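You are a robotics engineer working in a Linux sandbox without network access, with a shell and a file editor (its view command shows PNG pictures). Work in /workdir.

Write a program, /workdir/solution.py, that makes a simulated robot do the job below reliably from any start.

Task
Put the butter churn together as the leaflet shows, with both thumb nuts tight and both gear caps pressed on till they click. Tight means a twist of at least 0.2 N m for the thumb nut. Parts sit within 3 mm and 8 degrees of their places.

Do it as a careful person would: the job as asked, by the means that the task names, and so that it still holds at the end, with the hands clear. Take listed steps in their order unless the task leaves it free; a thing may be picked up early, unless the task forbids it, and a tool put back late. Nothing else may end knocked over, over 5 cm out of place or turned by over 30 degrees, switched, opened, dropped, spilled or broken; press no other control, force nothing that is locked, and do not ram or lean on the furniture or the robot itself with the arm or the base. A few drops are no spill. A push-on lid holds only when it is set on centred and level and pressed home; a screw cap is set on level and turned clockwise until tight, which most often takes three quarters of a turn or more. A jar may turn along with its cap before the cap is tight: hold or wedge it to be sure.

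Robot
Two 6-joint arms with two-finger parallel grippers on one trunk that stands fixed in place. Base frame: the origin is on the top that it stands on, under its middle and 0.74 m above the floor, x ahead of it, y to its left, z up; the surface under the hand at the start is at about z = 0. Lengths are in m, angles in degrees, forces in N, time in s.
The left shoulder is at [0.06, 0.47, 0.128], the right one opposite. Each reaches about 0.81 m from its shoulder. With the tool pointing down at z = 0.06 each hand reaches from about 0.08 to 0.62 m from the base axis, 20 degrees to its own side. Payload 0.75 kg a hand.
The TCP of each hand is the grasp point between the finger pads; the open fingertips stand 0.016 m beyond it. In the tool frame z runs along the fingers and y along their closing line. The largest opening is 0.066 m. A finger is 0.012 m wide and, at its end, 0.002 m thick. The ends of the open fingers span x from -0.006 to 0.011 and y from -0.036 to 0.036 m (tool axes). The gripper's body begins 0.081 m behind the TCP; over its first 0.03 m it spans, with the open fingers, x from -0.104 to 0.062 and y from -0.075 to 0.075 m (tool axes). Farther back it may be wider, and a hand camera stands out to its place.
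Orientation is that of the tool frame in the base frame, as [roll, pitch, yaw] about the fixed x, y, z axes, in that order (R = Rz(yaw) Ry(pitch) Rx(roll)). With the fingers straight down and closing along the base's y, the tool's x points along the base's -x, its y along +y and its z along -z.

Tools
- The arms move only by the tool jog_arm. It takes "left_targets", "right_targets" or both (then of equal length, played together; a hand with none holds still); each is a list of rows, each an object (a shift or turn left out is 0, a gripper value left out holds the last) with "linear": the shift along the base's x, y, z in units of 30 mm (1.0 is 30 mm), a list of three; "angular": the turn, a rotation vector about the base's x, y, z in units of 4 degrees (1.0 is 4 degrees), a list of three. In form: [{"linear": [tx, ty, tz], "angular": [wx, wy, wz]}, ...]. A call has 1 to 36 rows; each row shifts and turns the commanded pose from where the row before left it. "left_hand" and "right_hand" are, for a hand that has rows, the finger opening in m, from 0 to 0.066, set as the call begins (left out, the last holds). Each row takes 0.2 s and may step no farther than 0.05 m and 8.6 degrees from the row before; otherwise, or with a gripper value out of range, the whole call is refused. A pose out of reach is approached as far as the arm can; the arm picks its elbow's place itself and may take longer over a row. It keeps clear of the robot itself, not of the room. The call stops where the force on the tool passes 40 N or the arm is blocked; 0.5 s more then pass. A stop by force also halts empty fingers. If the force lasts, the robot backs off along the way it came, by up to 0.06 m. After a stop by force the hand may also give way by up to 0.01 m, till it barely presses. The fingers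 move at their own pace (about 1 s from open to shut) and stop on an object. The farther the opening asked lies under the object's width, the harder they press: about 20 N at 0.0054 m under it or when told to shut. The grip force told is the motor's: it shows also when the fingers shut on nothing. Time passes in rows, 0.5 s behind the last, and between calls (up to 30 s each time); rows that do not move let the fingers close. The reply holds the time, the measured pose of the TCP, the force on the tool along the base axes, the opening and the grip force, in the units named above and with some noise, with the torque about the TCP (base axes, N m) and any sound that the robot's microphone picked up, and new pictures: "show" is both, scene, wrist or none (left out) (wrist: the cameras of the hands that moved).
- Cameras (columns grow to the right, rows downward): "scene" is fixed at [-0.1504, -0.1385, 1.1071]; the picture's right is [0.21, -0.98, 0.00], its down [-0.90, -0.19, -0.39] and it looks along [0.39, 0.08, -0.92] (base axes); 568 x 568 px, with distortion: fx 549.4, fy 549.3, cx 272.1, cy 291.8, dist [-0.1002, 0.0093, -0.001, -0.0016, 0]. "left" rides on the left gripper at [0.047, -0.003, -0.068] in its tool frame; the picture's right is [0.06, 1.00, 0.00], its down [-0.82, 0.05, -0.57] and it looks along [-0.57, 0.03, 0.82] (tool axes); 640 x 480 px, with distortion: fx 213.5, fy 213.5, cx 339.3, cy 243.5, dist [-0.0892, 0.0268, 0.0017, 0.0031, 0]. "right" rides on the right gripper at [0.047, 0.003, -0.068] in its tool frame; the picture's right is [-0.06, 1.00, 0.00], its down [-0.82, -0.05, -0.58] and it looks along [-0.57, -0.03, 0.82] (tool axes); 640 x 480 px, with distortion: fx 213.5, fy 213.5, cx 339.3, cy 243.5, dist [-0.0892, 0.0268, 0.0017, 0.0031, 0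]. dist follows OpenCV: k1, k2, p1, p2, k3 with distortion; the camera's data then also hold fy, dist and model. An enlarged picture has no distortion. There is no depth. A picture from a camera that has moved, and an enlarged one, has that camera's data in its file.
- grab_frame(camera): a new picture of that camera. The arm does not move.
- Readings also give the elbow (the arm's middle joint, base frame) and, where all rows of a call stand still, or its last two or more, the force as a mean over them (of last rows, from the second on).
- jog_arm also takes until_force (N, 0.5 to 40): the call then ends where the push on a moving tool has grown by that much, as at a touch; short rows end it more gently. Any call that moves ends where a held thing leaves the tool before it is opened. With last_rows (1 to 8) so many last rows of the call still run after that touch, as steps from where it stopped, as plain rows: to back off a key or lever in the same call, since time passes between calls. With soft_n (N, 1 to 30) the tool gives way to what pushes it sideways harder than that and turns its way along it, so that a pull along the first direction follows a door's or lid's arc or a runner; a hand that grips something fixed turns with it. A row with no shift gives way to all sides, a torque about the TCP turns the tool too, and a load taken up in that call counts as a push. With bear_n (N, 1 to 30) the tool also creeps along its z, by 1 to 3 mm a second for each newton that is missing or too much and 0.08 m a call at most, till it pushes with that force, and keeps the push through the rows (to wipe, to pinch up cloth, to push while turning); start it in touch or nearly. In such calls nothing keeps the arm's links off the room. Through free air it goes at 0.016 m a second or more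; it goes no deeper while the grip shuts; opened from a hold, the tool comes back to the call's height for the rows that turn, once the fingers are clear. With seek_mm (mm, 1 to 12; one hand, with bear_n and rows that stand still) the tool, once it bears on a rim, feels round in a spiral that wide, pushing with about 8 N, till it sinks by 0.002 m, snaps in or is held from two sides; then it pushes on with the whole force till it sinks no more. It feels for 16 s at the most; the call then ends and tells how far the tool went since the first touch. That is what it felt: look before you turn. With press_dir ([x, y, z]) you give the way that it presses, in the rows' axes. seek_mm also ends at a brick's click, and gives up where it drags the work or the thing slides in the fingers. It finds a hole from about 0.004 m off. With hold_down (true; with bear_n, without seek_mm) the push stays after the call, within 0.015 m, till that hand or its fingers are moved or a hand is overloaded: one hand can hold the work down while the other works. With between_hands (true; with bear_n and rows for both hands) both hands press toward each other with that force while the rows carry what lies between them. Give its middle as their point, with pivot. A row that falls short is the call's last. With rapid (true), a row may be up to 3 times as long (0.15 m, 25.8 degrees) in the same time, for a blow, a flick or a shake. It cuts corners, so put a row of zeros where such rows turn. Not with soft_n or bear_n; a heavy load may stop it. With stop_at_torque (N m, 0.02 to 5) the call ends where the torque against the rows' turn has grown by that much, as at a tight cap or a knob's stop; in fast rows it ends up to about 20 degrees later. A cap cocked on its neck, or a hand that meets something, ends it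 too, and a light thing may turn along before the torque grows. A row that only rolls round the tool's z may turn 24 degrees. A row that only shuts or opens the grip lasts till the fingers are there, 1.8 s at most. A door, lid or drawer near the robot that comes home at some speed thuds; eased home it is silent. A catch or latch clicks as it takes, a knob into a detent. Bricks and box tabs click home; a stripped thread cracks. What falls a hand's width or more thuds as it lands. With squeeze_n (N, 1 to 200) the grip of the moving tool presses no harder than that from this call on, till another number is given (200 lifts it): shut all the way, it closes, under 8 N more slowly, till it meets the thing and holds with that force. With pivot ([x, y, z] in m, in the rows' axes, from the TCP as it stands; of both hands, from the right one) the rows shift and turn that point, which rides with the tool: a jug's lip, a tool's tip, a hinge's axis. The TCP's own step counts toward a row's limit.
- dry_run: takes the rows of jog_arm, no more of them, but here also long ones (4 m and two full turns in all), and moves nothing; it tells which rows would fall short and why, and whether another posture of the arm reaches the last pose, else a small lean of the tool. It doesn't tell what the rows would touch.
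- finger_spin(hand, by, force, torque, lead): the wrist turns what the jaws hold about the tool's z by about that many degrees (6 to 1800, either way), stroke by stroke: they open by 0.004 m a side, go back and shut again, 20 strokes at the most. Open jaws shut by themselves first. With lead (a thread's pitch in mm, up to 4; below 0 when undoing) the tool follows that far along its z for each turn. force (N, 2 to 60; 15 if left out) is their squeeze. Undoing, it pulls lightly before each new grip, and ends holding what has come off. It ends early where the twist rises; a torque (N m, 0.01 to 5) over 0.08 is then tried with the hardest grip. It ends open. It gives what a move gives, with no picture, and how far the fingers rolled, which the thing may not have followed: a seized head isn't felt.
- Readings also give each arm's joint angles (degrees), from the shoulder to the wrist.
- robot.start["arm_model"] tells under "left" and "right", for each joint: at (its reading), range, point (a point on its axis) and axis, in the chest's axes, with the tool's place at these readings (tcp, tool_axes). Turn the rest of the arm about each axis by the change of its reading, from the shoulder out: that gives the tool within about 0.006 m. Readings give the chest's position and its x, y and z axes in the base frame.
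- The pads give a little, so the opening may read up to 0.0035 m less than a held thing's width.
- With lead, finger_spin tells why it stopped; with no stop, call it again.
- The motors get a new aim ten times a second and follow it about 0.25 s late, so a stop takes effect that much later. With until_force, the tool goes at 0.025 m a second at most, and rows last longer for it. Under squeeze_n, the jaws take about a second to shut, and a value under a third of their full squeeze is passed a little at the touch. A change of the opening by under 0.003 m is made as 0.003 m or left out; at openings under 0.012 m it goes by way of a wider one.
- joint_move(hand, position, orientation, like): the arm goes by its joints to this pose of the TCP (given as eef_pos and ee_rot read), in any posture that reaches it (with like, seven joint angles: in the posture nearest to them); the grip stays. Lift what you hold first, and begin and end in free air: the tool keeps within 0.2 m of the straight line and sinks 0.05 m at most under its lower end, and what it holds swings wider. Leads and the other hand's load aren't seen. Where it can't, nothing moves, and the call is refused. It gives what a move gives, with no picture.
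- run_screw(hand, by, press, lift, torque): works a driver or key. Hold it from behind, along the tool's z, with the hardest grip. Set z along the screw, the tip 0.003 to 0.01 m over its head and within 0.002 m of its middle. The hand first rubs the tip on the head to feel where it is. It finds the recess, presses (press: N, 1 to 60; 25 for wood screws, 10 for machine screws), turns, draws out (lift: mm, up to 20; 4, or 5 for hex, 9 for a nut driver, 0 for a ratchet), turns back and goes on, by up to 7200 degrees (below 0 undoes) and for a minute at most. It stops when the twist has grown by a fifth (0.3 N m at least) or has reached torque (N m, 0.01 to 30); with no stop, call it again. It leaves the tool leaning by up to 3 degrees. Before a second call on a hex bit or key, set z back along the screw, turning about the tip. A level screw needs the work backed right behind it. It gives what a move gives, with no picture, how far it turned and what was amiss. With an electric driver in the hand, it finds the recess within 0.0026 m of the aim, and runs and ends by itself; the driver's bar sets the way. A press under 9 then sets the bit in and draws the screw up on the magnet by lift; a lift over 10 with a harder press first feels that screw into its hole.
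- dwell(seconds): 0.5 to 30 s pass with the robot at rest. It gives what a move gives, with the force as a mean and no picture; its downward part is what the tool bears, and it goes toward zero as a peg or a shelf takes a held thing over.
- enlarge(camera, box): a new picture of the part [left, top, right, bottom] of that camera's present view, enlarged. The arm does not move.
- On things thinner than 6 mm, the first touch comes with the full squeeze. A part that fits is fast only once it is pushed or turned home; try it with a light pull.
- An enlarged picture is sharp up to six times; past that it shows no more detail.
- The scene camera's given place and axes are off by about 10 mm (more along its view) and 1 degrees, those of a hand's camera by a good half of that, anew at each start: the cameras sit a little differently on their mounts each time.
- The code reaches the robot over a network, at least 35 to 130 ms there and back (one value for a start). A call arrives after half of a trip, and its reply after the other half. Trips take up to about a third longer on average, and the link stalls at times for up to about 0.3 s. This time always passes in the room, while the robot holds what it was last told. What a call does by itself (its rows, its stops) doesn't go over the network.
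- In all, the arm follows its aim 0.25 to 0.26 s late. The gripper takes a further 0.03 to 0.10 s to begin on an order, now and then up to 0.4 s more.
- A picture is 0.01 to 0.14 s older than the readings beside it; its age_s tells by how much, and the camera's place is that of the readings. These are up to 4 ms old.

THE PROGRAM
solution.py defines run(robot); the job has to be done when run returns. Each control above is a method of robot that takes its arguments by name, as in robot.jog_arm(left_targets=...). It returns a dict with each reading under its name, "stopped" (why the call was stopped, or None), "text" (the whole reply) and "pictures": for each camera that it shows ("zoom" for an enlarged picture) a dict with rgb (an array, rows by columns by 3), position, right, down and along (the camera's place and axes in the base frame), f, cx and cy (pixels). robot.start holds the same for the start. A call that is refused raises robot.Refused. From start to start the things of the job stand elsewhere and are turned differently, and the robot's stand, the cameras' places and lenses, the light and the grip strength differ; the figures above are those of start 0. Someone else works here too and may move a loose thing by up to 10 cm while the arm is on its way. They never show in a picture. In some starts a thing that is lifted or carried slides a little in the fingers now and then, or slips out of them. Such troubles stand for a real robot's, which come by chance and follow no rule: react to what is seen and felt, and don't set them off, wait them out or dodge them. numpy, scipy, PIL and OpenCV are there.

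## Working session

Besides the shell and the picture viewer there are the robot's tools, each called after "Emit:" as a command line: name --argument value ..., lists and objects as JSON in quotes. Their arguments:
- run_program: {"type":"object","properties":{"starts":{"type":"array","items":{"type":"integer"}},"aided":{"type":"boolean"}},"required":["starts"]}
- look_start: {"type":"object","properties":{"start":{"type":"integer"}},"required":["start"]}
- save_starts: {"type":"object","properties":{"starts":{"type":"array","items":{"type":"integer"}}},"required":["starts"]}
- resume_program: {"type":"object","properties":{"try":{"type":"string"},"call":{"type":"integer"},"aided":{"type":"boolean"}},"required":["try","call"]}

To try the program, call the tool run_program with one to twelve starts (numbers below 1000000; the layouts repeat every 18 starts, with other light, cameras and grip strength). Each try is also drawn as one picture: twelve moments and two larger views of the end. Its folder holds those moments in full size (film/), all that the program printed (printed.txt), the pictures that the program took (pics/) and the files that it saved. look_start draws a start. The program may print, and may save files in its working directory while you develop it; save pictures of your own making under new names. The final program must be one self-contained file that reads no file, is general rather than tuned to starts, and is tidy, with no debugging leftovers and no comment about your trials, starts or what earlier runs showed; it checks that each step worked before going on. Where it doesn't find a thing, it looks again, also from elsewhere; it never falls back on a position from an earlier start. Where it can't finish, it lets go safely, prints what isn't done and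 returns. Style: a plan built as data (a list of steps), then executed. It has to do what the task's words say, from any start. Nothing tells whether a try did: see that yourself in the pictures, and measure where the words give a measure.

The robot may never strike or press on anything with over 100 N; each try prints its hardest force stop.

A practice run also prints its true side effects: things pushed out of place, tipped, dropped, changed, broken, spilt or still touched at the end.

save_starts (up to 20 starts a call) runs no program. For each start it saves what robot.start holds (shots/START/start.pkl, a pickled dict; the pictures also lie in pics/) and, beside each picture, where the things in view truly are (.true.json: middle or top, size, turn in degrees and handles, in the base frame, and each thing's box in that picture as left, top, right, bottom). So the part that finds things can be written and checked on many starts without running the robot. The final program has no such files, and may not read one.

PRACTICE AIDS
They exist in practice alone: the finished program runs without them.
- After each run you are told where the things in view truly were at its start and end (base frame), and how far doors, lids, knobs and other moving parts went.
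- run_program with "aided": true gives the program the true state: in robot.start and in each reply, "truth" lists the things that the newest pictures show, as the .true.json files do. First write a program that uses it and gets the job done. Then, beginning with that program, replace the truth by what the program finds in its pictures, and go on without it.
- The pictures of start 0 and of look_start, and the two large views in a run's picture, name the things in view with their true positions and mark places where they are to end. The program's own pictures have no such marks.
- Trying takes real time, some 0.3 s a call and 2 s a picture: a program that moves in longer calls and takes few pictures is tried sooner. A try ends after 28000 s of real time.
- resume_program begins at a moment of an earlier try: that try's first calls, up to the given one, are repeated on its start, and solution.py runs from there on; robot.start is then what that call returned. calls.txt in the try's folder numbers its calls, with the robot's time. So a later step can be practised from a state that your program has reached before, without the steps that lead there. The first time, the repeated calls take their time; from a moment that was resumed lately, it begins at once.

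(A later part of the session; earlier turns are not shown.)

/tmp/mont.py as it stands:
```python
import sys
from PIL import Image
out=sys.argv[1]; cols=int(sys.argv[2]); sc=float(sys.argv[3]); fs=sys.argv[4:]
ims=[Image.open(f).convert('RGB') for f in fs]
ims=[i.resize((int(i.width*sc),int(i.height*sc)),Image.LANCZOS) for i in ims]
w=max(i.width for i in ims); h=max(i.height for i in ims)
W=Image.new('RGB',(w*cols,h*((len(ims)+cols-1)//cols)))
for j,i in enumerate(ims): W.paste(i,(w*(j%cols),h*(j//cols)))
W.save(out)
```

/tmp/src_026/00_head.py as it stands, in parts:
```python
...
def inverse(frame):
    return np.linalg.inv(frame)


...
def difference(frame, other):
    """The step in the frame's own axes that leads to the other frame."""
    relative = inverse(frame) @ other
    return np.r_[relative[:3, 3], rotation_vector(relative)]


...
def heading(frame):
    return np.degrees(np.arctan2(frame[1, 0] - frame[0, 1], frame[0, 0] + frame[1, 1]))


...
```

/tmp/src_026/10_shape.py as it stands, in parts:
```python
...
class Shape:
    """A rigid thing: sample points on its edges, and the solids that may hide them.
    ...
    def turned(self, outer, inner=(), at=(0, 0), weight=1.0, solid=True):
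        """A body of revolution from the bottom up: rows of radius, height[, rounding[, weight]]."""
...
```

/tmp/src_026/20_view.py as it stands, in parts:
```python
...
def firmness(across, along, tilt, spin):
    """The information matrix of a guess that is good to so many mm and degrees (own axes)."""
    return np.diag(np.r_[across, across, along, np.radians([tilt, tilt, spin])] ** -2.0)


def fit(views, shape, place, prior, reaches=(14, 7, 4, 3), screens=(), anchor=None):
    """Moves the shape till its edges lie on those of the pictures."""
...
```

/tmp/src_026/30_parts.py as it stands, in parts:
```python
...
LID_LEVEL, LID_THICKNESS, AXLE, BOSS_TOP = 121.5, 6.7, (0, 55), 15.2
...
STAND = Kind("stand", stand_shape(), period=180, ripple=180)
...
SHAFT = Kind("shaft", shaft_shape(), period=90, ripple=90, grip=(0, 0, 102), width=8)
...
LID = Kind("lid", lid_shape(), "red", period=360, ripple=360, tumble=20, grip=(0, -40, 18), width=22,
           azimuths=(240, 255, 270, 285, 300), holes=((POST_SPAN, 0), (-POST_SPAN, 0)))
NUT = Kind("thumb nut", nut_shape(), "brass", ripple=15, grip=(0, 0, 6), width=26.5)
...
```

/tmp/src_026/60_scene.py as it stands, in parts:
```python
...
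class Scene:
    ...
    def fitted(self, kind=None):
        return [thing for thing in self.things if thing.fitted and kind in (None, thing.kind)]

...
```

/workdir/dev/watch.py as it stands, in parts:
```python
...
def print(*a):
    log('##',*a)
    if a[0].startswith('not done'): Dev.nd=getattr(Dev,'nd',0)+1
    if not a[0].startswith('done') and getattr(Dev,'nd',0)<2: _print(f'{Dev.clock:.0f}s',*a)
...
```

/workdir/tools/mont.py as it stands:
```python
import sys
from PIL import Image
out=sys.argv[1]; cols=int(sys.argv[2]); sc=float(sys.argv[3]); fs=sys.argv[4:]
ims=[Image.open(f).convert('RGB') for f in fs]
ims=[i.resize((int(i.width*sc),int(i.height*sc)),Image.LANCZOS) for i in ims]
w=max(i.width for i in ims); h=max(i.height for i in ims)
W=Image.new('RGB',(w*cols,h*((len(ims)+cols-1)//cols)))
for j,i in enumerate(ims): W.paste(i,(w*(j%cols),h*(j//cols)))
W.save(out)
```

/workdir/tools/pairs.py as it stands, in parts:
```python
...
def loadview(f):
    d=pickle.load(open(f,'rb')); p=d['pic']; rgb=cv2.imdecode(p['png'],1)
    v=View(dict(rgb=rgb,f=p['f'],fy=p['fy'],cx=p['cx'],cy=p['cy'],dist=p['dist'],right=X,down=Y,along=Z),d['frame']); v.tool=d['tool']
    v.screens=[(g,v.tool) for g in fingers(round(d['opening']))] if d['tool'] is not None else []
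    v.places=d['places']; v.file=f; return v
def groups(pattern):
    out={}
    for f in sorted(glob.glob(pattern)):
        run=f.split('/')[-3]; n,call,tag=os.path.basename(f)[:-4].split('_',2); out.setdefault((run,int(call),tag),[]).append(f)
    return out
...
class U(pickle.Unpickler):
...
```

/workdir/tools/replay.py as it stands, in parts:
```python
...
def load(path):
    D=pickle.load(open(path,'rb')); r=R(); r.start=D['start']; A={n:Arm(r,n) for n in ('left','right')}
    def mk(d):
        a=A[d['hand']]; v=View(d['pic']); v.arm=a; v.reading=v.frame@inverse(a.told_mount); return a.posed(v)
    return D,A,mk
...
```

View /tmp/m.png

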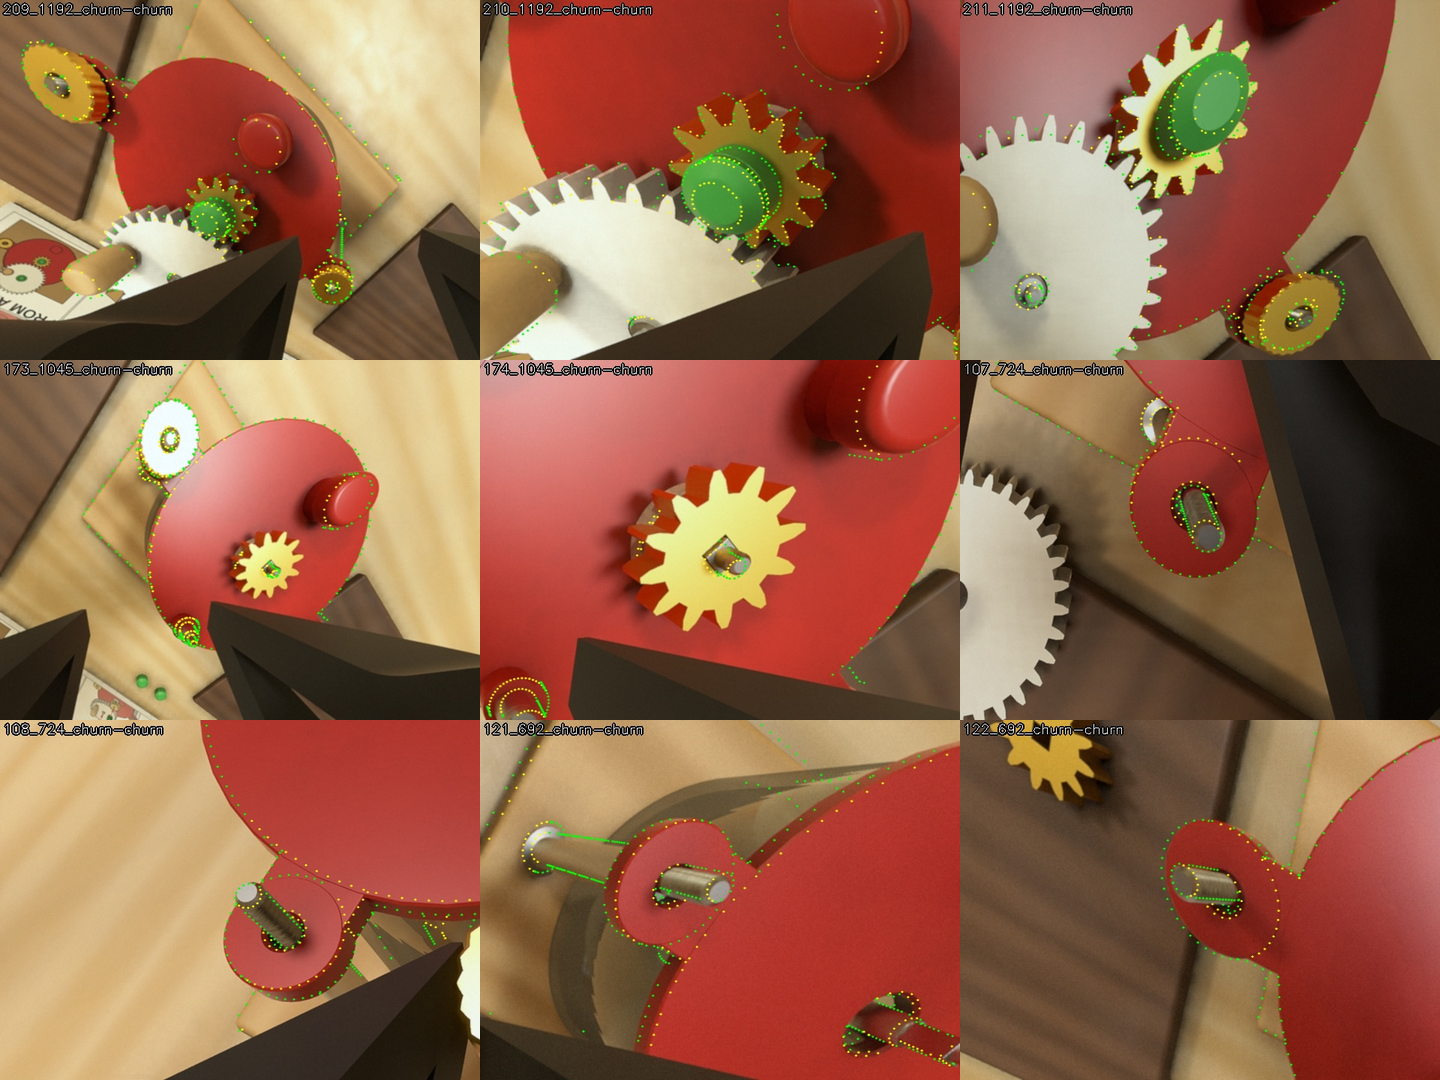

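```bash
cd /workdir; grep -E "fit (churn|fitted)|INSPECT|STEP" runs/026_start7/log.txt | sed -E 's/  +/ /g; s/\[ /[/g; s/ \]/]/g' | awk '{n=substr($1,2)+0; if (n>=415) print}' | cut -c1-175
```

```text
[441 550s] fit churn churn s=0.41 n=146 d= [0.9 0.2 0.1 -0. 0. -0.2] at [317.4 -149. -1.1] yaw -90 tilt 0.0
[470 576s] fit churn churn s=0.53 n=613 d= [-0.2 -0.4 -0.8 0. 0.1 -0.1] at [317. -148.8 -2.] yaw -91 tilt 0.1
[470 576s] fit fitted lid s=0.55 n=765 d= [-0.6 1. 0.8 -0. 0.4 -0.2] at [318. -148.3 120.3] yaw -91 tilt 0.4
[470 576s] INSPECT lid height 0.8 miss [1. 0.6 0.8] TRUE [314. -148. 137.] foot 118 yaw -91 tilt 0 TRUE [313. -148. 72.] foot 0 yaw -91 tilt 0
[470 576s] STEP 5 set a thumb nut onto the left post
[536 694s] fit churn churn s=0.45 n=479 d= [-1.1 -0.7 -1.1 0.1 0.1 0.2] at [316.2 -147.7 -3.] yaw -90 tilt 0.1
[585 733s] fit churn churn s=0.48 n=694 d= [-0.4 0.8 1.2 0. 0.1 -0.1] at [317. -147.3 -1.9] yaw -91 tilt 0.1
[585 733s] fit fitted thumb nut s=0.70 n=182 d= [-0.3 -0.2 6.9 -0.6 -1.1 -0.] at [317.6 -69.9 132.5] yaw 59 tilt 1.2
[585 733s] INSPECT thumb nut height 6.9 miss [0. -0.4 6.9] TRUE [314. -70. 139.] foot 132 yaw 89 tilt 0 TRUE [313. -148. 72.] foot 0 yaw -91 tilt 0
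[585 733s] STEP 6 tighten the left thumb nut
[692 898s] fit churn churn s=0.42 n=688 d= [0.5 -0.8 -0.3 0. -0. -0.4] at [314.1 -148.2 -2.2] yaw -91 tilt 0.0
[692 898s] fit fitted thumb nut s=0.67 n=195 d= [-0.2 -0.1 0.8 0.3 -0.2 4.3] at [315.2 -70.4 126.] yaw 71 tilt 0.3
[692 898s] INSPECT thumb nut height 0.8 miss [0. -0.3 0.8] TRUE [311. -70. 133.] foot 126 yaw 56 tilt 0 TRUE [310. -148. 72.] foot 0 yaw -91 tilt 0
[692 898s] STEP 7 set the other thumb nut onto the right post
[722 936s] fit churn churn s=0.40 n=534 d= [-0.6 -1.4 -0.7 0.1 0.2 0.7] at [312.7 -147.5 -2.9] yaw -90 tilt 0.2
[762 969s] fit churn churn s=0.44 n=754 d= [0.3 1.1 1.9 0.1 0.1 0.4] at [313.8 -147.8 -1.1] yaw -90 tilt 0.1
[762 969s] fit fitted thumb nut s=0.66 n=194 d= [-0.6 0.8 5.8 -0.3 0.1 -0.] at [313. -226.1 132.1] yaw 60 tilt 0.3
[762 969s] INSPECT thumb nut height 5.8 miss [-1. -0.1 5.8] TRUE [309. -226. 139.] foot 132 yaw 135 tilt 0 TRUE [310. -148. 72.] foot 0 yaw -91 tilt 0
[762 969s] STEP 8 tighten the right thumb nut
[867 1139s] fit churn churn s=0.41 n=784 d= [0.7 -2.5 -0.5 -0.1 0.1 -0.6] at [315.2 -151.6 -1.5] yaw -90 tilt 0.1
[867 1139s] fit fitted thumb nut s=0.74 n=185 d= [-0.5 0.4 0.2 -0.2 0.3 -4.] at [314.4 -229.9 126.] yaw 45 tilt 0.3
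[867 1139s] INSPECT thumb nut height 0.2 miss [-0.6 -0.1 0.2] TRUE [310. -229. 133.] foot 126 yaw 90 tilt 0 TRUE [311. -151. 72.] foot 0 yaw -91 tilt 0
[867 1139s] STEP 9 slide the bushing into the lid
[928 1242s] fit churn churn s=0.45 n=464 d= [0. -2. 0.5 0. 0. -1.1] at [313.2 -151.6 -1.] yaw -91 tilt 0.0
[928 1242s] fit fitted shaft s=0.61 n=183 d= [0.5 0.2 0.3 0.1 0.8 0.9] at [314.6 -150.4 25.4] yaw -1 tilt 0.3
[961 1270s] fit churn churn s=0.32 n=530 d= [-0.1 -0.4 0. 0. 0. 1.9] at [312.8 -151.5 -0.9] yaw -90 tilt 0.0
[961 1270s] fit churn churn s=0.37 n=517 d= [-0. -0.5 0.2 0. 0. 19.6] at [312.7 -151.4 -0.8] yaw -92 tilt 0.0
[961 1270s] fit fitted bushing s=0.74 n=144 d= [0.6 1. 0.3 0.4 -0.2 0.7] at [314.6 -150.2 117.9] yaw -43 tilt 0.4
[961 1270s] INSPECT bushing height 0.3 miss [1.1 0.3 0.3] TRUE [311. -151. 126.] foot 119 yaw -110 tilt 0 TRUE [311. -151. 72.] foot 0 yaw -91 tilt 0
[961 1270s] STEP 10 set the small gear onto the shaft
[1004 1310s] fit churn churn s=0.47 n=500 d= [0.5 -0.4 0.3 0. -0. 1.2] at [312.4 -152.1 -0.6] yaw -88 tilt 0.0
[1004 1310s] fit fitted shaft s=0.59 n=117 d= [0. 0.1 0.1 -0.1 0.3 -4.] at [313.7 -150.7 25.8] yaw -2 tilt 0.0
[1045 1346s] fit churn churn s=0.32 n=581 d= [-0.8 1. -1.3 0.1 0. -0.7] at [313.4 -151.3 -1.9] yaw -89 tilt 0.1
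[1045 1346s] fit churn churn s=0.33 n=579 d= [-0.9 0.4 -0.9 0. 0. 19.6] at [313. -151.3 -1.6] yaw -89 tilt 0.0
[1045 1346s] fit fitted small gear s=0.90 n=268 d= [-0.3 0.4 1. -0.7 -1. 0.7] at [314.2 -150.2 134.2] yaw 92 tilt 1.2
[1045 1346s] INSPECT small gear height 1.0 miss [-0.4 -0.3 1.] TRUE [310. -151. 140.] foot 134 yaw 1 tilt 1 TRUE [311. -151. 72.] foot 0 yaw -91 tilt 0
[1045 1346s] STEP 11 set the crank wheel onto the lid's axle
[1071 1386s] fit churn churn s=0.46 n=381 d= [-0.1 2.3 -0.9 -0. -0. -0.6] at [315.7 -151.1 -2.9] yaw -90 tilt 0.0
[1071 1386s] fit fitted lid s=0.51 n=297 d= [-0. 0.1 -0.1 0.1 -0. -0.] at [316.8 -150.4 119.3] yaw -90 tilt 0.1
[1120 1427s] fit churn churn s=0.56 n=1059 d= [0. -1.9 0.1 0. 0.1 0.5] at [313.8 -151.1 -2.8] yaw -89 tilt 0.1
[1120 1427s] fit fitted crank wheel s=0.78 n=394 d= [0.6 1.6 -0.3 0.2 -0.3 -0.2] at [371.4 -150.4 134.5] yaw -90 tilt 0.3
[1120 1427s] INSPECT crank wheel height -0.3 miss [1.6 -0.6 -0.3] TRUE [367. -152. 158.] foot 135 yaw -90 tilt 0 TRUE [311. -151. 72.] foot 0 yaw -91 tilt 0
[1120 1427s] STEP 12 set a gear cap onto the shaft
[1145 1462s] fit churn churn s=0.49 n=586 d= [0.9 -1.4 1. -0. 0.1 -0.] at [312.4 -152.1 -1.8] yaw -89 tilt 0.1
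[1145 1462s] fit fitted shaft s=0.65 n=60 d= [-0. -0. 0.6 0. -0.1 -0.] at [313.8 -150.7 25.3] yaw 1 tilt 0.1
[1171 1486s] fit churn churn s=0.36 n=939 d= [-0.5 0.5 -0. 0. 0.1 -0.2] at [312.8 -151.6 -1.8] yaw -89 tilt 0.1
[1171 1486s] fit fitted gear cap s=0.70 n=256 d= [-0.1 0.4 2. 0.2 -0.7 -2.4] at [313.8 -150.1 149.3] yaw -2 tilt 0.8
[1171 1486s] INSPECT gear cap height 2.0 miss [-0.1 0.4 2.] TRUE [311. -150. 156.] foot 149 yaw 122 tilt 0 TRUE [311. -151. 72.] foot 0 yaw -91 tilt 0
[1171 1486s] STEP 13 press the shaft's cap home
[1192 1512s] fit churn churn s=0.31 n=1063 d= [-0.3 0.6 -0.5 0. 0.1 -0.4] at [313.5 -151.3 -2.3] yaw -90 tilt 0.1
[1192 1512s] fit churn churn s=0.30 n=1063 d= [-0.5 0.5 -0.5 -0. 0.1 19.6] at [313.5 -151.3 -2.3] yaw -90 tilt 0.1
[1192 1512s] fit fitted gear cap s=0.68 n=256 d= [-0.3 -0.2 1. 0.2 -0.6 0.7] at [314.2 -150.3 147.8] yaw -2 tilt 0.7
[1192 1512s] INSPECT gear cap height 1.0 miss [-0.3 -0.2 1.] TRUE [311. -150. 155.] foot 148 yaw 122 tilt 0 TRUE [311. -151. 72.] foot 0 yaw -91 tilt 0
[1192 1512s] STEP 14 set the other gear cap onto the axle
[1220 1557s] fit churn churn s=0.36 n=629 d= [0.4 -0.3 0.4 0. -0. -0.4] at [313.2 -151.6 -1.9] yaw -90 tilt 0.0
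[1220 1557s] fit fitted lid s=0.53 n=153 d= [0. 1.7 0. -0.3 0.1 -0.4] at [315.9 -151. 120.3] yaw -91 tilt 0.2
[1245 1580s] fit churn churn s=0.41 n=1002 d= [-0.4 -0.1 -0.2 -0. 0.1 -0.1] at [313.1 -151.2 -2.1] yaw -90 tilt 0.1
[1245 1580s] fit fitted gear cap s=0.66 n=253 d= [0.1 0.4 0. -0. -0.7 -7.2] at [370.8 -151.1 147.9] yaw 37 tilt 0.7
[1245 1580s] INSPECT gear cap height 0.0 miss [-0.3 0.3 0.] TRUE [367. -151. 155.] foot 148 yaw -154 tilt 0 TRUE [311. -151. 72.] foot 0 yaw -91 tilt 0
[1245 1580s] STEP 15 press the axle's cap home
[1269 1610s] fit churn churn s=0.44 n=1108 d= [-0.6 -0.1 0.1 -0. 0.1 -0.2] at [313. -150.6 -2.] yaw -90 tilt 0.1
[1269 1610s] fit fitted gear cap s=0.65 n=256 d= [0. 0.3 0.1 0.4 -0.7 -11.] at [370.8 -150.7 148.1] yaw 26 tilt 0.7
[1269 1610s] INSPECT gear cap height 0.1 miss [-0.2 0.3 0.1] TRUE [367. -151. 155.] foot 148 yaw -154 tilt 0 TRUE [311. -151. 72.] foot 0 yaw -91 tilt 0
```

```bash
cd /workdir; cat > /tmp/rel.py <<'E'
exec(open('/workdir/tools/pairs.py').read())
for run in sorted(glob.glob('runs/026_*')):
    for n in (4,6,8,11,15):
        try: scene,_=U(open(f'{run}/state_{n}.pkl','rb')).load()
        except Exception as e: print(e); continue
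        st=scene.fitted(STAND)[0].place
        print(run[-8:],n,' | '.join(f"{t.kind.name[-5:]} {(inverse(st)@t.place)[:3,3].round(1)} {heading(inverse(st)@t.place):.1f}" for t in scene.fitted() if t.kind in (LID,SHAFT,NUT)))
E
python3 /tmp/rel.py | sed -E 's/  +/ /g; s/\[ /[/g; s/ \]/]/g'
```

```text
6_start1 4 lid [0.1 -0.5 122.6] -0.1 | shaft [-0.9 1. 26.8] -0.8
6_start1 6 lid [0.1 -0.5 122.6] -0.1 | b nut [-78.3 -0.2 127.8] 107.7 | shaft [-0.9 1. 26.8] -0.8
6_start1 8 lid [0.1 -0.5 122.6] -0.1 | b nut [78.2 -0.2 127.4] -117.0 | b nut [-78.3 -0.2 127.8] 107.7 | shaft [-0.9 1. 26.8] -0.8
6_start1 11 lid [0.1 -0.4 122.5] -0.1 | b nut [78.2 -0.2 127.4] -117.0 | b nut [-78.3 -0.2 127.8] 107.7 | shaft [-0.7 1.3 26.9] -1.8
6_start1 15 lid [0.4 0.7 122.] 0.1 | b nut [78.2 -0.2 127.4] -117.0 | b nut [-78.3 -0.2 127.8] 107.7 | shaft [-0.8 1.3 27.2] -2.2
_start14 4 lid [0.9 0.2 122.4] -0.3 | shaft [0.2 0.7 26.9] -0.5
_start14 6 lid [0.9 0.2 122.4] -0.3 | b nut [-77.7 -0.2 129.1] 133.7 | shaft [0.2 0.7 26.9] -0.5
_start14 8 lid [0.9 0.2 122.4] -0.3 | b nut [78.2 -0.3 129.] 148.8 | b nut [-77.7 -0.2 129.1] 133.7 | shaft [0.2 0.7 26.9] -0.5
_start14 11 lid [0.9 0.3 122.2] -0.2 | b nut [78.2 -0.3 129.] 148.8 | b nut [-77.7 -0.2 129.1] 133.7 | shaft [0. 1.1 27.5] 2.1
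_start14 15 lid [1.1 0.5 122.5] 0.3 | b nut [78.2 -0.3 129.] 148.8 | b nut [-77.7 -0.2 129.1] 133.7 | shaft [0. 1. 27.5] 2.1
_start15 4 shaft [-0.2 1. 26.8] 0.5 | lid [-0.3 1.7 121.5] 0.2
_start15 6 shaft [-0.2 1. 26.8] 0.5 | lid [-0.3 1.7 121.5] 0.2 | b nut [-78.2 0.3 126.7] 133.9
_start15 8 shaft [-0.2 1. 26.8] 0.5 | lid [-0.3 1.7 121.5] 0.2 | b nut [77.8 -0.4 127.9] 108.7 | b nut [-78.2 0.3 126.7] 133.9
_start15 11 shaft [0. 1.5 26.9] 0.2 | lid [-0.3 1.7 121.5] 0.1 | b nut [77.8 -0.4 127.9] 108.7 | b nut [-78.2 0.3 126.7] 133.9
_start15 15 shaft [-0. 1.5 26.8] -1.4 | lid [-0.8 2.1 120.9] -0.2 | b nut [77.8 -0.4 127.9] 108.7 | b nut [-78.2 0.3 126.7] 133.9
_start16 4 lid [1.1 -0. 123.1] -0.2 | shaft [-0.5 -0. 26.] -0.0
_start16 6 lid [1.1 -0. 123.1] -0.2 | shaft [-0.5 -0. 26.] -0.0 | b nut [-77.8 -0. 128.3] 120.4
_start16 8 lid [1.1 -0. 123.1] -0.2 | shaft [-0.5 -0. 26.] -0.0 | b nut [-77.8 -0. 128.3] 120.4 | b nut [78.1 0.2 128.4] 146.2
_start16 11 lid [1. 0.1 122.9] -0.2 | shaft [-0.3 0.6 26.5] 1.8 | b nut [-77.8 -0. 128.3] 120.4 | b nut [78.1 0.2 128.4] 146.2
_start16 15 lid [0.8 -0.1 122.4] -0.2 | shaft [-0.3 0.6 26.3] 3.3 | b nut [-77.8 -0. 128.3] 120.4 | b nut [78.1 0.2 128.4] 146.2
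6_start2 4 lid [-0.4 0.6 122.] -0.3 | shaft [-0.3 0.6 26.4] 91.2
6_start2 6 lid [-0.4 0.6 122.] -0.3 | b nut [-78. 0.2 128.] 105.3 | shaft [-0.3 0.6 26.4] 91.2
6_start2 8 lid [-0.4 0.6 122.] -0.3 | b nut [-78. 0.2 128.] 105.3 | b nut [78. 0. 127.8] -53.8 | shaft [-0.3 0.6 26.4] 91.2
6_start2 11 lid [-0.4 0.7 121.8] -0.2 | b nut [-78. 0.2 128.] 105.3 | b nut [78. 0. 127.8] -53.8 | shaft [-0.2 0.7 27.2] 91.5
6_start2 15 lid [-0.9 1.2 121.4] -0.1 | b nut [-78. 0.2 128.] 105.3 | b nut [78. 0. 127.8] -53.8 | shaft [-0.2 0.7 27.4] 89.6
6_start3 4 lid [0.8 0.1 122.3] 0.2 | shaft [-0.5 0.5 26.8] 90.0
6_start3 6 lid [0.8 0.1 122.3] 0.2 | b nut [-77.9 -0.1 127.9] -49.2 | shaft [-0.5 0.5 26.8] 90.0
6_start3 8 lid [0.8 0.1 122.3] 0.2 | b nut [77.9 0.1 128.7] -87.2 | b nut [-77.9 -0.1 127.9] -49.2 | shaft [-0.5 0.5 26.8] 90.0
6_start3 11 lid [0.8 0.1 122.3] 0.3 | b nut [77.9 0.1 128.7] -87.2 | b nut [-77.9 -0.1 127.9] -49.2 | shaft [-0.6 0.6 27.3] 90.4
6_start3 15 lid [0.5 0.6 122.] 0.2 | b nut [77.9 0.1 128.7] -87.2 | b nut [-77.9 -0.1 127.9] -49.2 | shaft [-0.5 0.6 27.5] 90.0
6_start4 4 lid [-0.2 -0.3 121.3] -0.1 | shaft [0.2 0.5 27.] 90.0
6_start4 6 lid [-0.2 -0.3 121.3] -0.1 | b nut [-78. 0.3 127.] 155.9 | shaft [0.2 0.5 27.] 90.0
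6_start4 8 lid [-0.2 -0.3 121.3] -0.1 | b nut [-78. 0.3 127.] 155.9 | b nut [77.6 -0.2 126.8] 24.4 | shaft [0.2 0.5 27.] 90.0
6_start4 11 lid [-0.1 -0.3 121.1] -0.0 | b nut [-78. 0.3 127.] 155.9 | b nut [77.6 -0.2 126.8] 24.4 | shaft [-0.1 0.5 26.6] 88.5
6_start4 15 lid [-0.2 -0.3 120.5] -0.2 | b nut [-78. 0.3 127.] 155.9 | b nut [77.6 -0.2 126.8] 24.4 | shaft [-0.1 0.5 26.4] 85.7
6_start7 4 shaft [-1.1 0.8 26.] 89.6 | lid [-0.6 1. 122.3] 0.0
6_start7 6 shaft [-1.1 0.8 26.] 89.6 | lid [-0.6 1. 122.3] 0.0 | b nut [-77.7 0. 128.2] 162.3
6_start7 8 shaft [-1.1 0.8 26.] 89.6 | lid [-0.6 1. 122.3] 0.0 | b nut [-77.7 0. 128.2] 162.3 | b nut [78.1 -0.6 127.6] 135.6
6_start7 11 shaft [-1.4 1.4 26.5] 90.0 | lid [-0.6 1.1 122.2] -0.0 | b nut [-77.7 0. 128.2] 162.3 | b nut [78.1 -0.6 127.6] 135.6
6_start7 15 shaft [-1.4 1.4 27.1] 90.0 | lid [-0.6 2.8 122.2] -0.4 | b nut [-77.7 0. 128.2] 162.3 | b nut [78.1 -0.6 127.6] 135.6
```

```bash
cd /workdir; cat > /tmp/knob.py <<'E'
exec(open('/workdir/tools/pairs.py').read())
top=LID_THICKNESS
knob=Shape(1).turned([(10, top), (10, top + 8, 0, 0), (11, top + 8, 0, 0), (11, 29.5, 3)], at=(0, -40))
axle=Shape(1).turned([(8, top), (8, BOSS_TOP), (4.9, BOSS_TOP), (4.9, 28, 1), (2.2, 28), (2.2, 36, 1)], at=AXLE)
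rim=Shape(3).turned([(63, 0), (63, top, 0.7)], [(8.5, 0), (8.5, top - 0.8), (9.3, top)])
for (run,call,tag),fs in groups('runs/026_*/dbg/*-lid.pkl').items():
    if tag.startswith('load') or len(fs)<2: continue
    vs=[loadview(f) for f in fs]; p=vs[0].places[0]; out=[]
    for sh in (rim,knob,axle):
        r=fit(vs,sh,p,firmness(3,2,0.1,0.1),(10,7,5,3),[(LID.shape,p)]*0)
        out.append(f'{difference(p,r.place)[:3].round(1)} s={r.score:.2f} n={r.count:.0f}')
    print(run[-8:],call,tag,' | '.join(out))
E
python3 /tmp/knob.py | sed -E 's/  +/ /g; s/\[ /[/g; s/ \]/]/g'
```

```text
6_start1 445 loose-lid [0.2 0.1 0.4] s=0.54 n=311 | [-0.3 -3.5 -0.4] s=0.73 n=144 | [-0.2 0.2 -0.3] s=0.56 n=261
6_start1 505 fitted-lid [0.2 0. 0.2] s=0.59 n=330 | [-0.5 -2.8 -0.2] s=0.62 n=183 | [-0.3 0.6 -1.6] s=0.57 n=260
6_start1 1463 fitted-lid [0.1 -0.3 0.3] s=0.42 n=76 | [0. 0. 0.] s=0.00 n=0 | [-0. 0. -0.2] s=0.28 n=252
6_start1 1625 fitted-lid [0.2 0.7 -0.4] s=0.23 n=77 | [-0. 0. 0.] s=0.00 n=0 | [0. 0. -0.3] s=0.15 n=305
_start14 318 loose-lid [0.3 0. 0.5] s=0.54 n=308 | [-0.1 -3. 0.9] s=0.69 n=101 | [-0.2 0.3 -0.4] s=0.54 n=277
_start14 371 fitted-lid [0.2 0.1 0.3] s=0.59 n=310 | [-0.4 -3.2 -1.] s=0.69 n=150 | [-0.6 0.4 -1.1] s=0.56 n=260
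_start14 885 fitted-lid [-0. 0.1 0.1] s=0.41 n=128 | [0. 0. 0.] s=0.00 n=0 | [0.1 -0.1 -0.3] s=0.48 n=305
_start14 1018 fitted-lid [0.3 -0.5 0.2] s=0.16 n=139 | [-0. -0. 0.] s=0.00 n=0 | [-0. 0. 0.1] s=0.19 n=281
_start15 413 loose-lid [-0.3 -0.1 0.4] s=0.58 n=305 | [-0.4 -3.5 -0.6] s=0.62 n=203 | [0.1 0.1 -0.2] s=0.50 n=306
_start15 474 fitted-lid [-0.1 0.1 0.2] s=0.58 n=302 | [0.8 -0. -0.3] s=0.43 n=124 | [0.5 0.5 -2.1] s=0.47 n=260
_start15 1201 fitted-lid [0.1 0.1 0.1] s=0.49 n=63 | [-0. 0. 0.] s=0.00 n=0 | [-0.1 -0. -0.2] s=0.35 n=255
_start15 1415 fitted-lid [0. 0.1 0.] s=0.15 n=79 | [0. 0. 0.] s=0.00 n=0 | [0.1 0. -0.5] s=0.19 n=305
_start15 1474 fitted-lid [-1.4 -0.2 -0.5] s=0.17 n=118 | [0. 0. 0.] s=0.00 n=0 | [-0. 0. -0.1] s=0.19 n=305
_start16 331 loose-lid [0.4 0.2 0.3] s=0.57 n=275 | [0.2 -3.5 -0.7] s=0.64 n=160 | [-0.3 0. -0.4] s=0.62 n=250
_start16 388 fitted-lid [0.2 0. 0.6] s=0.61 n=295 | [0.2 -1.8 -5.3] s=0.50 n=134 | [-0.5 0.5 -1.6] s=0.52 n=260
_start16 1326 fitted-lid [0. 0.3 -0.3] s=0.50 n=60 | [0. 0. 0.] s=0.00 n=0 | [-0. -0. -0.] s=0.51 n=254
_start16 1504 fitted-lid [0.8 0.2 -0.3] s=0.12 n=105 | [-0. 0. 0.] s=0.00 n=0 | [0. 0. -0.2] s=0.19 n=306
6_start2 318 loose-lid [0.3 0. 0.5] s=0.53 n=309 | [-0.2 -3.5 -0.4] s=0.68 n=155 | [-0.3 0.2 -0.4] s=0.51 n=300
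6_start2 384 fitted-lid [0.2 0.1 0.5] s=0.55 n=309 | [-0.5 -2.9 -0.3] s=0.62 n=146 | [-0.6 0.5 -1.1] s=0.56 n=260
6_start2 957 fitted-lid [-0. 0.2 0.] s=0.35 n=75 | [0. 0. 0.] s=0.00 n=0 | [-0.2 0.1 -0.7] s=0.31 n=250
6_start2 1103 fitted-lid [0.9 0.3 -0.3] s=0.21 n=119 | [0. 0. 0.] s=0.00 n=0 | [0. 0. -0.2] s=0.16 n=304
6_start3 361 loose-lid [0.3 0.2 0.5] s=0.62 n=309 | [0.3 -3.1 -0.] s=0.63 n=206 | [-1.4 0.2 1.4] s=0.34 n=257
6_start3 422 fitted-lid [0.1 0.1 0.6] s=0.65 n=316 | [0.3 -2.8 -1.] s=0.44 n=74 | [-0.1 0.1 -1.] s=0.56 n=321
6_start3 897 fitted-lid [0.2 -0.2 0.4] s=0.52 n=79 | [-0. 0. -0.] s=0.00 n=0 | [0. -0.1 0.] s=0.38 n=304
6_start3 1037 fitted-lid [-0.4 1.1 0.4] s=0.21 n=108 | [0. 0. 0.] s=0.00 n=0 | [-0.1 0. -0.] s=0.20 n=272
6_start4 424 loose-lid [0.2 0. 0.5] s=0.56 n=308 | [-0.2 -3. 0.4] s=0.76 n=130 | [-0.3 0.4 -0.5] s=0.58 n=291
6_start4 480 fitted-lid [0.3 0.2 0.5] s=0.55 n=306 | [0.2 -3.6 -0.5] s=0.74 n=163 | [-0.2 0.2 -0.5] s=0.55 n=261
6_start4 1047 fitted-lid [0. 0.1 -0.1] s=0.58 n=85 | [0. 0. -0.] s=0.00 n=0 | [0. -0. -0.1] s=0.37 n=306
6_start4 1242 fitted-lid [-0.2 0. -0.2] s=0.19 n=135 | [0. 0. 0.] s=0.00 n=0 | [0. 0.1 -0.4] s=0.24 n=303
6_start7 418 loose-lid [0.3 0.2 0.3] s=0.56 n=264 | [0.2 -3.2 -0.1] s=0.71 n=166 | [-0.6 -0.1 -0.8] s=0.42 n=257
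6_start7 470 fitted-lid [0.2 0.1 0.5] s=0.58 n=297 | [-0.3 -3.3 -0.7] s=0.73 n=138 | [-0.4 0.4 -1.] s=0.54 n=262
6_start7 1071 fitted-lid [-0. -0.3 0.4] s=0.21 n=140 | [0. 0. 0.] s=0.00 n=0 | [0.1 -0. -0.1] s=0.33 n=306
6_start7 1220 fitted-lid [-0.9 0.1 -0.2] s=0.15 n=134 | [0. 0. 0.] s=0.00 n=0 | [-0. 0. -0.1] s=0.17 n=305
```

```bash
cd /workdir; cat src/10_shape.py
```

```text
# ---------------------------------------------------------------- edge models

class Shape:
    """A rigid thing: sample points on its edges, and the solids that may hide them.

    An edge sample holds the centre of its rounding, its tangent, the normals of its two faces,
    the radius of the rounding and a weight. A sample on a round flank has no face normals; the
    sign of its radius tells which of the two outlines it stands for.
    """

    def __init__(self, spacing):
        self.spacing = spacing
        self.edges = np.zeros((0, 14))
        self.tubes = []
        self.prisms = []

    def _add(self, points, tangents, first, second, radius, weight):
        points, tangents, first, second = np.broadcast_arrays(points, tangents, first, second)
        centres = points - radius * (first + second) / (1 + np.sum(first * second, 1))[:, None]
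        rest = np.tile([radius, weight], (len(points), 1))
        if weight > 0:
            self.edges = np.vstack([self.edges, np.hstack([centres, tangents, first, second, rest])])

    def _stations(self, length, least=1):
        count = max(least, int(round(length / self.spacing)))
        return (np.arange(count)[:, None] + 0.5) / count

    def turned(self, outer, inner=(), at=(0, 0), weight=1.0, solid=True):
        """A body of revolution from the bottom up: rows of radius, height[, rounding[, weight]]."""
        outer, inner = ([tuple(row) + (0.0, 1.0)[len(row) - 2:] for row in rows] for rows in (outer, inner))
        core = inner[::-1] or [(0, outer[-1][1], 0, 0), (0, outer[0][1], 0, 0)]
        profile = np.array(outer + core, float)
        sides = np.roll(profile[:, :2], -1, 0) - profile[:, :2]
        normals = unit(sides[:, ::-1] * [1, -1])
        centre = np.r_[at, 0.0]
        for i, (radius, height, rounding, share) in enumerate(profile):
            around = 360 * self._stations(2 * np.pi * radius, 16)[:, 0]
            out = np.c_[polar(1, around), 0 * around]
            first, second = (out * n[0] + Z * n[1] for n in (normals[i - 1], normals[i]))
            self._add(centre + radius * out + height * Z, np.cross(Z, out), first, second, rounding, share * weight)
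        for (r0, z0, *_), (r1, z1, *_) in zip(outer, outer[1:]):
            if z1 - z0 > 2.5 and abs(r1 - r0) < 0.2 * (z1 - z0):
                along = 0.1 + 0.8 * self._stations(z1 - z0, 2)
                for radius in (r0 + r1) / 2 * np.array([1, -1]):
                    self._add(centre + (z0 + along * (z1 - z0)) * Z, Z, 0 * Z, 0 * Z, radius, weight)
        levels = np.unique(profile[:, 1]) if solid else []
        for z0, z1 in zip(levels, levels[1:]):
            ends = [z0 + 1e-6, z1 - 1e-6]
            outside, bore = (np.interp(ends, *np.array(rows)[:, 1::-1].T) for rows in (outer, core[::-1]))
            self.tubes.append((*at, z0, z1, outside.min(), bore.max()))
        return self

    def prism(self, loops, z0, z1, rounding=0.0, weight=1.0, upright=True, foot=0.5, gap=()):
        """Outlines drawn up from z0 to z1: the outer one counter-clockwise, holes clockwise. A gap
        is a hole without edges of its own."""
        walls = [np.c_[gap, np.roll(gap, -1, 0) - gap]] if len(gap) else []
        for loop in loops:
            start = np.c_[loop, np.zeros(len(loop))]
            sides = np.roll(start, -1, 0) - start
            normals = unit(np.cross(sides, Z))
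            walls.append(np.c_[start[:, :2], sides[:, :2]])
            for i, (corner, side, normal) in enumerate(zip(start, sides, normals)):
                length = np.linalg.norm(side)
                along = corner + side * (0.5 + (self._stations(length) - 0.5) * (1 - 2 * rounding / length))
                self._add(along + z1 * Z, unit(side), normal, Z, rounding, weight)
                self._add(along + z0 * Z, unit(side), normal, -Z, rounding, weight * foot)
                if upright and np.cross(normals[i - 1], normal)[2] > 0.5:
                    heights = z0 + (0.1 + 0.8 * self._stations(z1 - z0)) * (z1 - z0)
                    self._add(corner + heights * Z, Z, normals[i - 1], normal, rounding, weight)
        self.prisms.append((np.vstack(walls), z0, z1, rounding))
        return self

    def wire(self, corners):
        """A line of edges that always shows as an outline."""
        for start, end in zip(np.array(corners[:-1], float), np.array(corners[1:], float)):
            along = 0.05 + 0.9 * self._stations(np.linalg.norm(end - start))
            self._add(start + along * (end - start), unit(end - start), 0 * Z, 0 * Z, 1e-6, 1.0)
        return self

    def joined(self, other, place=np.eye(4), weight=1.0):
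        """This shape together with another that stands upright at the given place."""
        both = Shape(self.spacing)
        edges = other.edges.copy()
        edges[:, :12] = (edges[:, :12].reshape(-1, 3) @ place[:3, :3].T).reshape(-1, 12)
        edges[:, :3] += place[:3, 3]
        edges[:, 13] *= weight
        flat, (dx, dy, dz) = place[:2, :2], place[:3, 3]
        both.edges = np.vstack([self.edges, edges[edges[:, 13] > 0]])
        both.tubes = self.tubes + [(*(flat @ [x, y] + [dx, dy]), z0 + dz, z1 + dz, radius, bore)
                                   for x, y, z0, z1, radius, bore in other.tubes]
        both.prisms = self.prisms + [(np.c_[w[:, :2] @ flat.T + [dx, dy], w[:, 2:] @ flat.T], z0 + dz, z1 + dz, r)
                                     for w, z0, z1, r in other.prisms]
        return both

    def balls(self):
        """Points with radii that stand for the thing when it is an obstacle."""
        slim = self.edges[np.abs(self.edges[:, 12]) < 14]
        _, chosen = np.unique(np.round(slim[:, :3] / 3), axis=0, return_index=True)
        return np.c_[slim[chosen, :3], np.abs(slim[chosen, 12])]

    def hides(self, points, eye):
        """Which of the points lie behind or in a solid, seen from the eye (own frame)."""
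        hidden = np.zeros(len(points), bool)
        rays = eye - points
        climb = np.where(np.abs(rays[:, 2]) < 1e-6, 1e-6, rays[:, 2])

        def within(z0, z1):
            ends = np.clip(np.sort((np.array([[z0], [z1]]) - points[:, 2]) / climb, 0), 0, 1)
            which = np.flatnonzero((ends[1] > ends[0]) & ~hidden)
            first, last = (points[which, :2] + end[which, None] * rays[which, :2] for end in ends)
            return which, first, last - first

        for x, y, z0, z1, radius, bore in self.tubes:
            which, start, run = within(z0, z1)
            start = start - [x, y]
            share = np.clip(-np.sum(start * run, 1) / (np.sum(run * run, 1) + 1e-12), 0, 1)
            nearest = np.linalg.norm(start + share[:, None] * run, axis=1)
            farthest = np.maximum(np.linalg.norm(start, axis=1), np.linalg.norm(start + run, axis=1))
            hidden[which] = (nearest < radius) & (farthest > bore)
        for walls, z0, z1, _ in self.prisms:
            which, start, run = within(z0, z1)
            run = run + 1e-6
            dx, dy = walls[:, 0] - start[:, :1], walls[:, 1] - start[:, 1:]
            across = run[:, :1] * walls[:, 3] - run[:, 1:] * walls[:, 2] + 1e-15
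            on_ray = (dx * walls[:, 3] - dy * walls[:, 2]) / across
            on_wall = (dx * run[:, 1:] - dy * run[:, :1]) / across
            crossing = (on_wall >= 0) & (on_wall < 1) & (on_ray > 0)
            hidden[which] = (crossing & (on_ray < 1)).any(1) | (crossing.sum(1) % 2 == 1)
        return hidden

    def outline(self, eye):
        """The edges that show from the eye: points, tangents, outward normals, weights, and
        whether each is a silhouette."""
        centre, tangent, first, second = (self.edges[:, i:i + 3] for i in (0, 3, 6, 9))
        radius, weight = self.edges[:, 12:].T
        sight = unit(centre - eye)
        side = unit(np.cross(tangent, sight))
        middle = first + second
        flank = ~middle.any(1)
        facing = np.c_[np.sum(first * sight, 1), np.sum(second * sight, 1)] < 0
        contour = flank | (facing[:, 0] != facing[:, 1])
        side *= np.where(flank, np.sign(radius), np.sign(np.sum(side * middle, 1)))[:, None]
        outward = np.where(contour[:, None], side, unit(middle))
        points = centre + np.abs(radius)[:, None] * outward
        weight = weight * np.where(contour, 1.0, np.where(radius > 0.45, 0.15, 0.6))
        shown = np.flatnonzero((flank | facing.any(1)) & (np.abs(np.sum(tangent * sight, 1)) < 0.98))
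        clear = points + outward * np.where(flank, 0.2, 0.2 + 0.45 * radius)[:, None]
        shown = shown[~self.hides(clear[shown], eye)]
        return points[shown], tangent[shown], outward[shown], weight[shown], contour[shown]


def rectangle(length, width):
    return np.array([[1, -1], [1, 1], [-1, 1], [-1, -1]]) * [length / 2, width / 2]


def toothed(count, tooth):
    """The outline of a gear; a half tooth is given from the root up as radius and half width."""
    radius, half = np.array(tooth, float).T
    spread = np.degrees(np.arcsin(half / radius))
    angles = np.arange(count)[:, None] * 360 / count + np.r_[-spread, spread[::-1]]
    return polar(np.r_[radius, radius[::-1]], angles).reshape(-1, 2)


class Hull:
    """The convex solid round some points."""

    def __init__(self, corners):
        self.corners = np.array(list(corners), float)
        self.planes = np.unique(ConvexHull(self.corners).equations.round(6), axis=0)

    def depths(self, points):
        return points @ self.planes[:, :3].T + self.planes[:, 3]

    def distance(self, points):
        return self.depths(points).max(1)

    def hides(self, points, eye):
        here, there = self.depths(points) - 0.4, self.depths(eye) - 0.4
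        crossing = here / (here - there + 1e-12)
        enters = np.where(here > 0, np.where(there > 0, 2, crossing), 0).max(1)
        leaves = np.where(there > 0, np.where(here > 0, -1, crossing), 1).min(1)
        return enters < leaves
```

```bash
cd /workdir; python3 tools/mont.py /tmp/m.png 2 1.1 $(ls runs/026_start2/dbg/*_318_loose-lid.jpg) $(ls runs/026_start4/dbg/*_480_fitted-lid.jpg)
```

```text
(no output)
```

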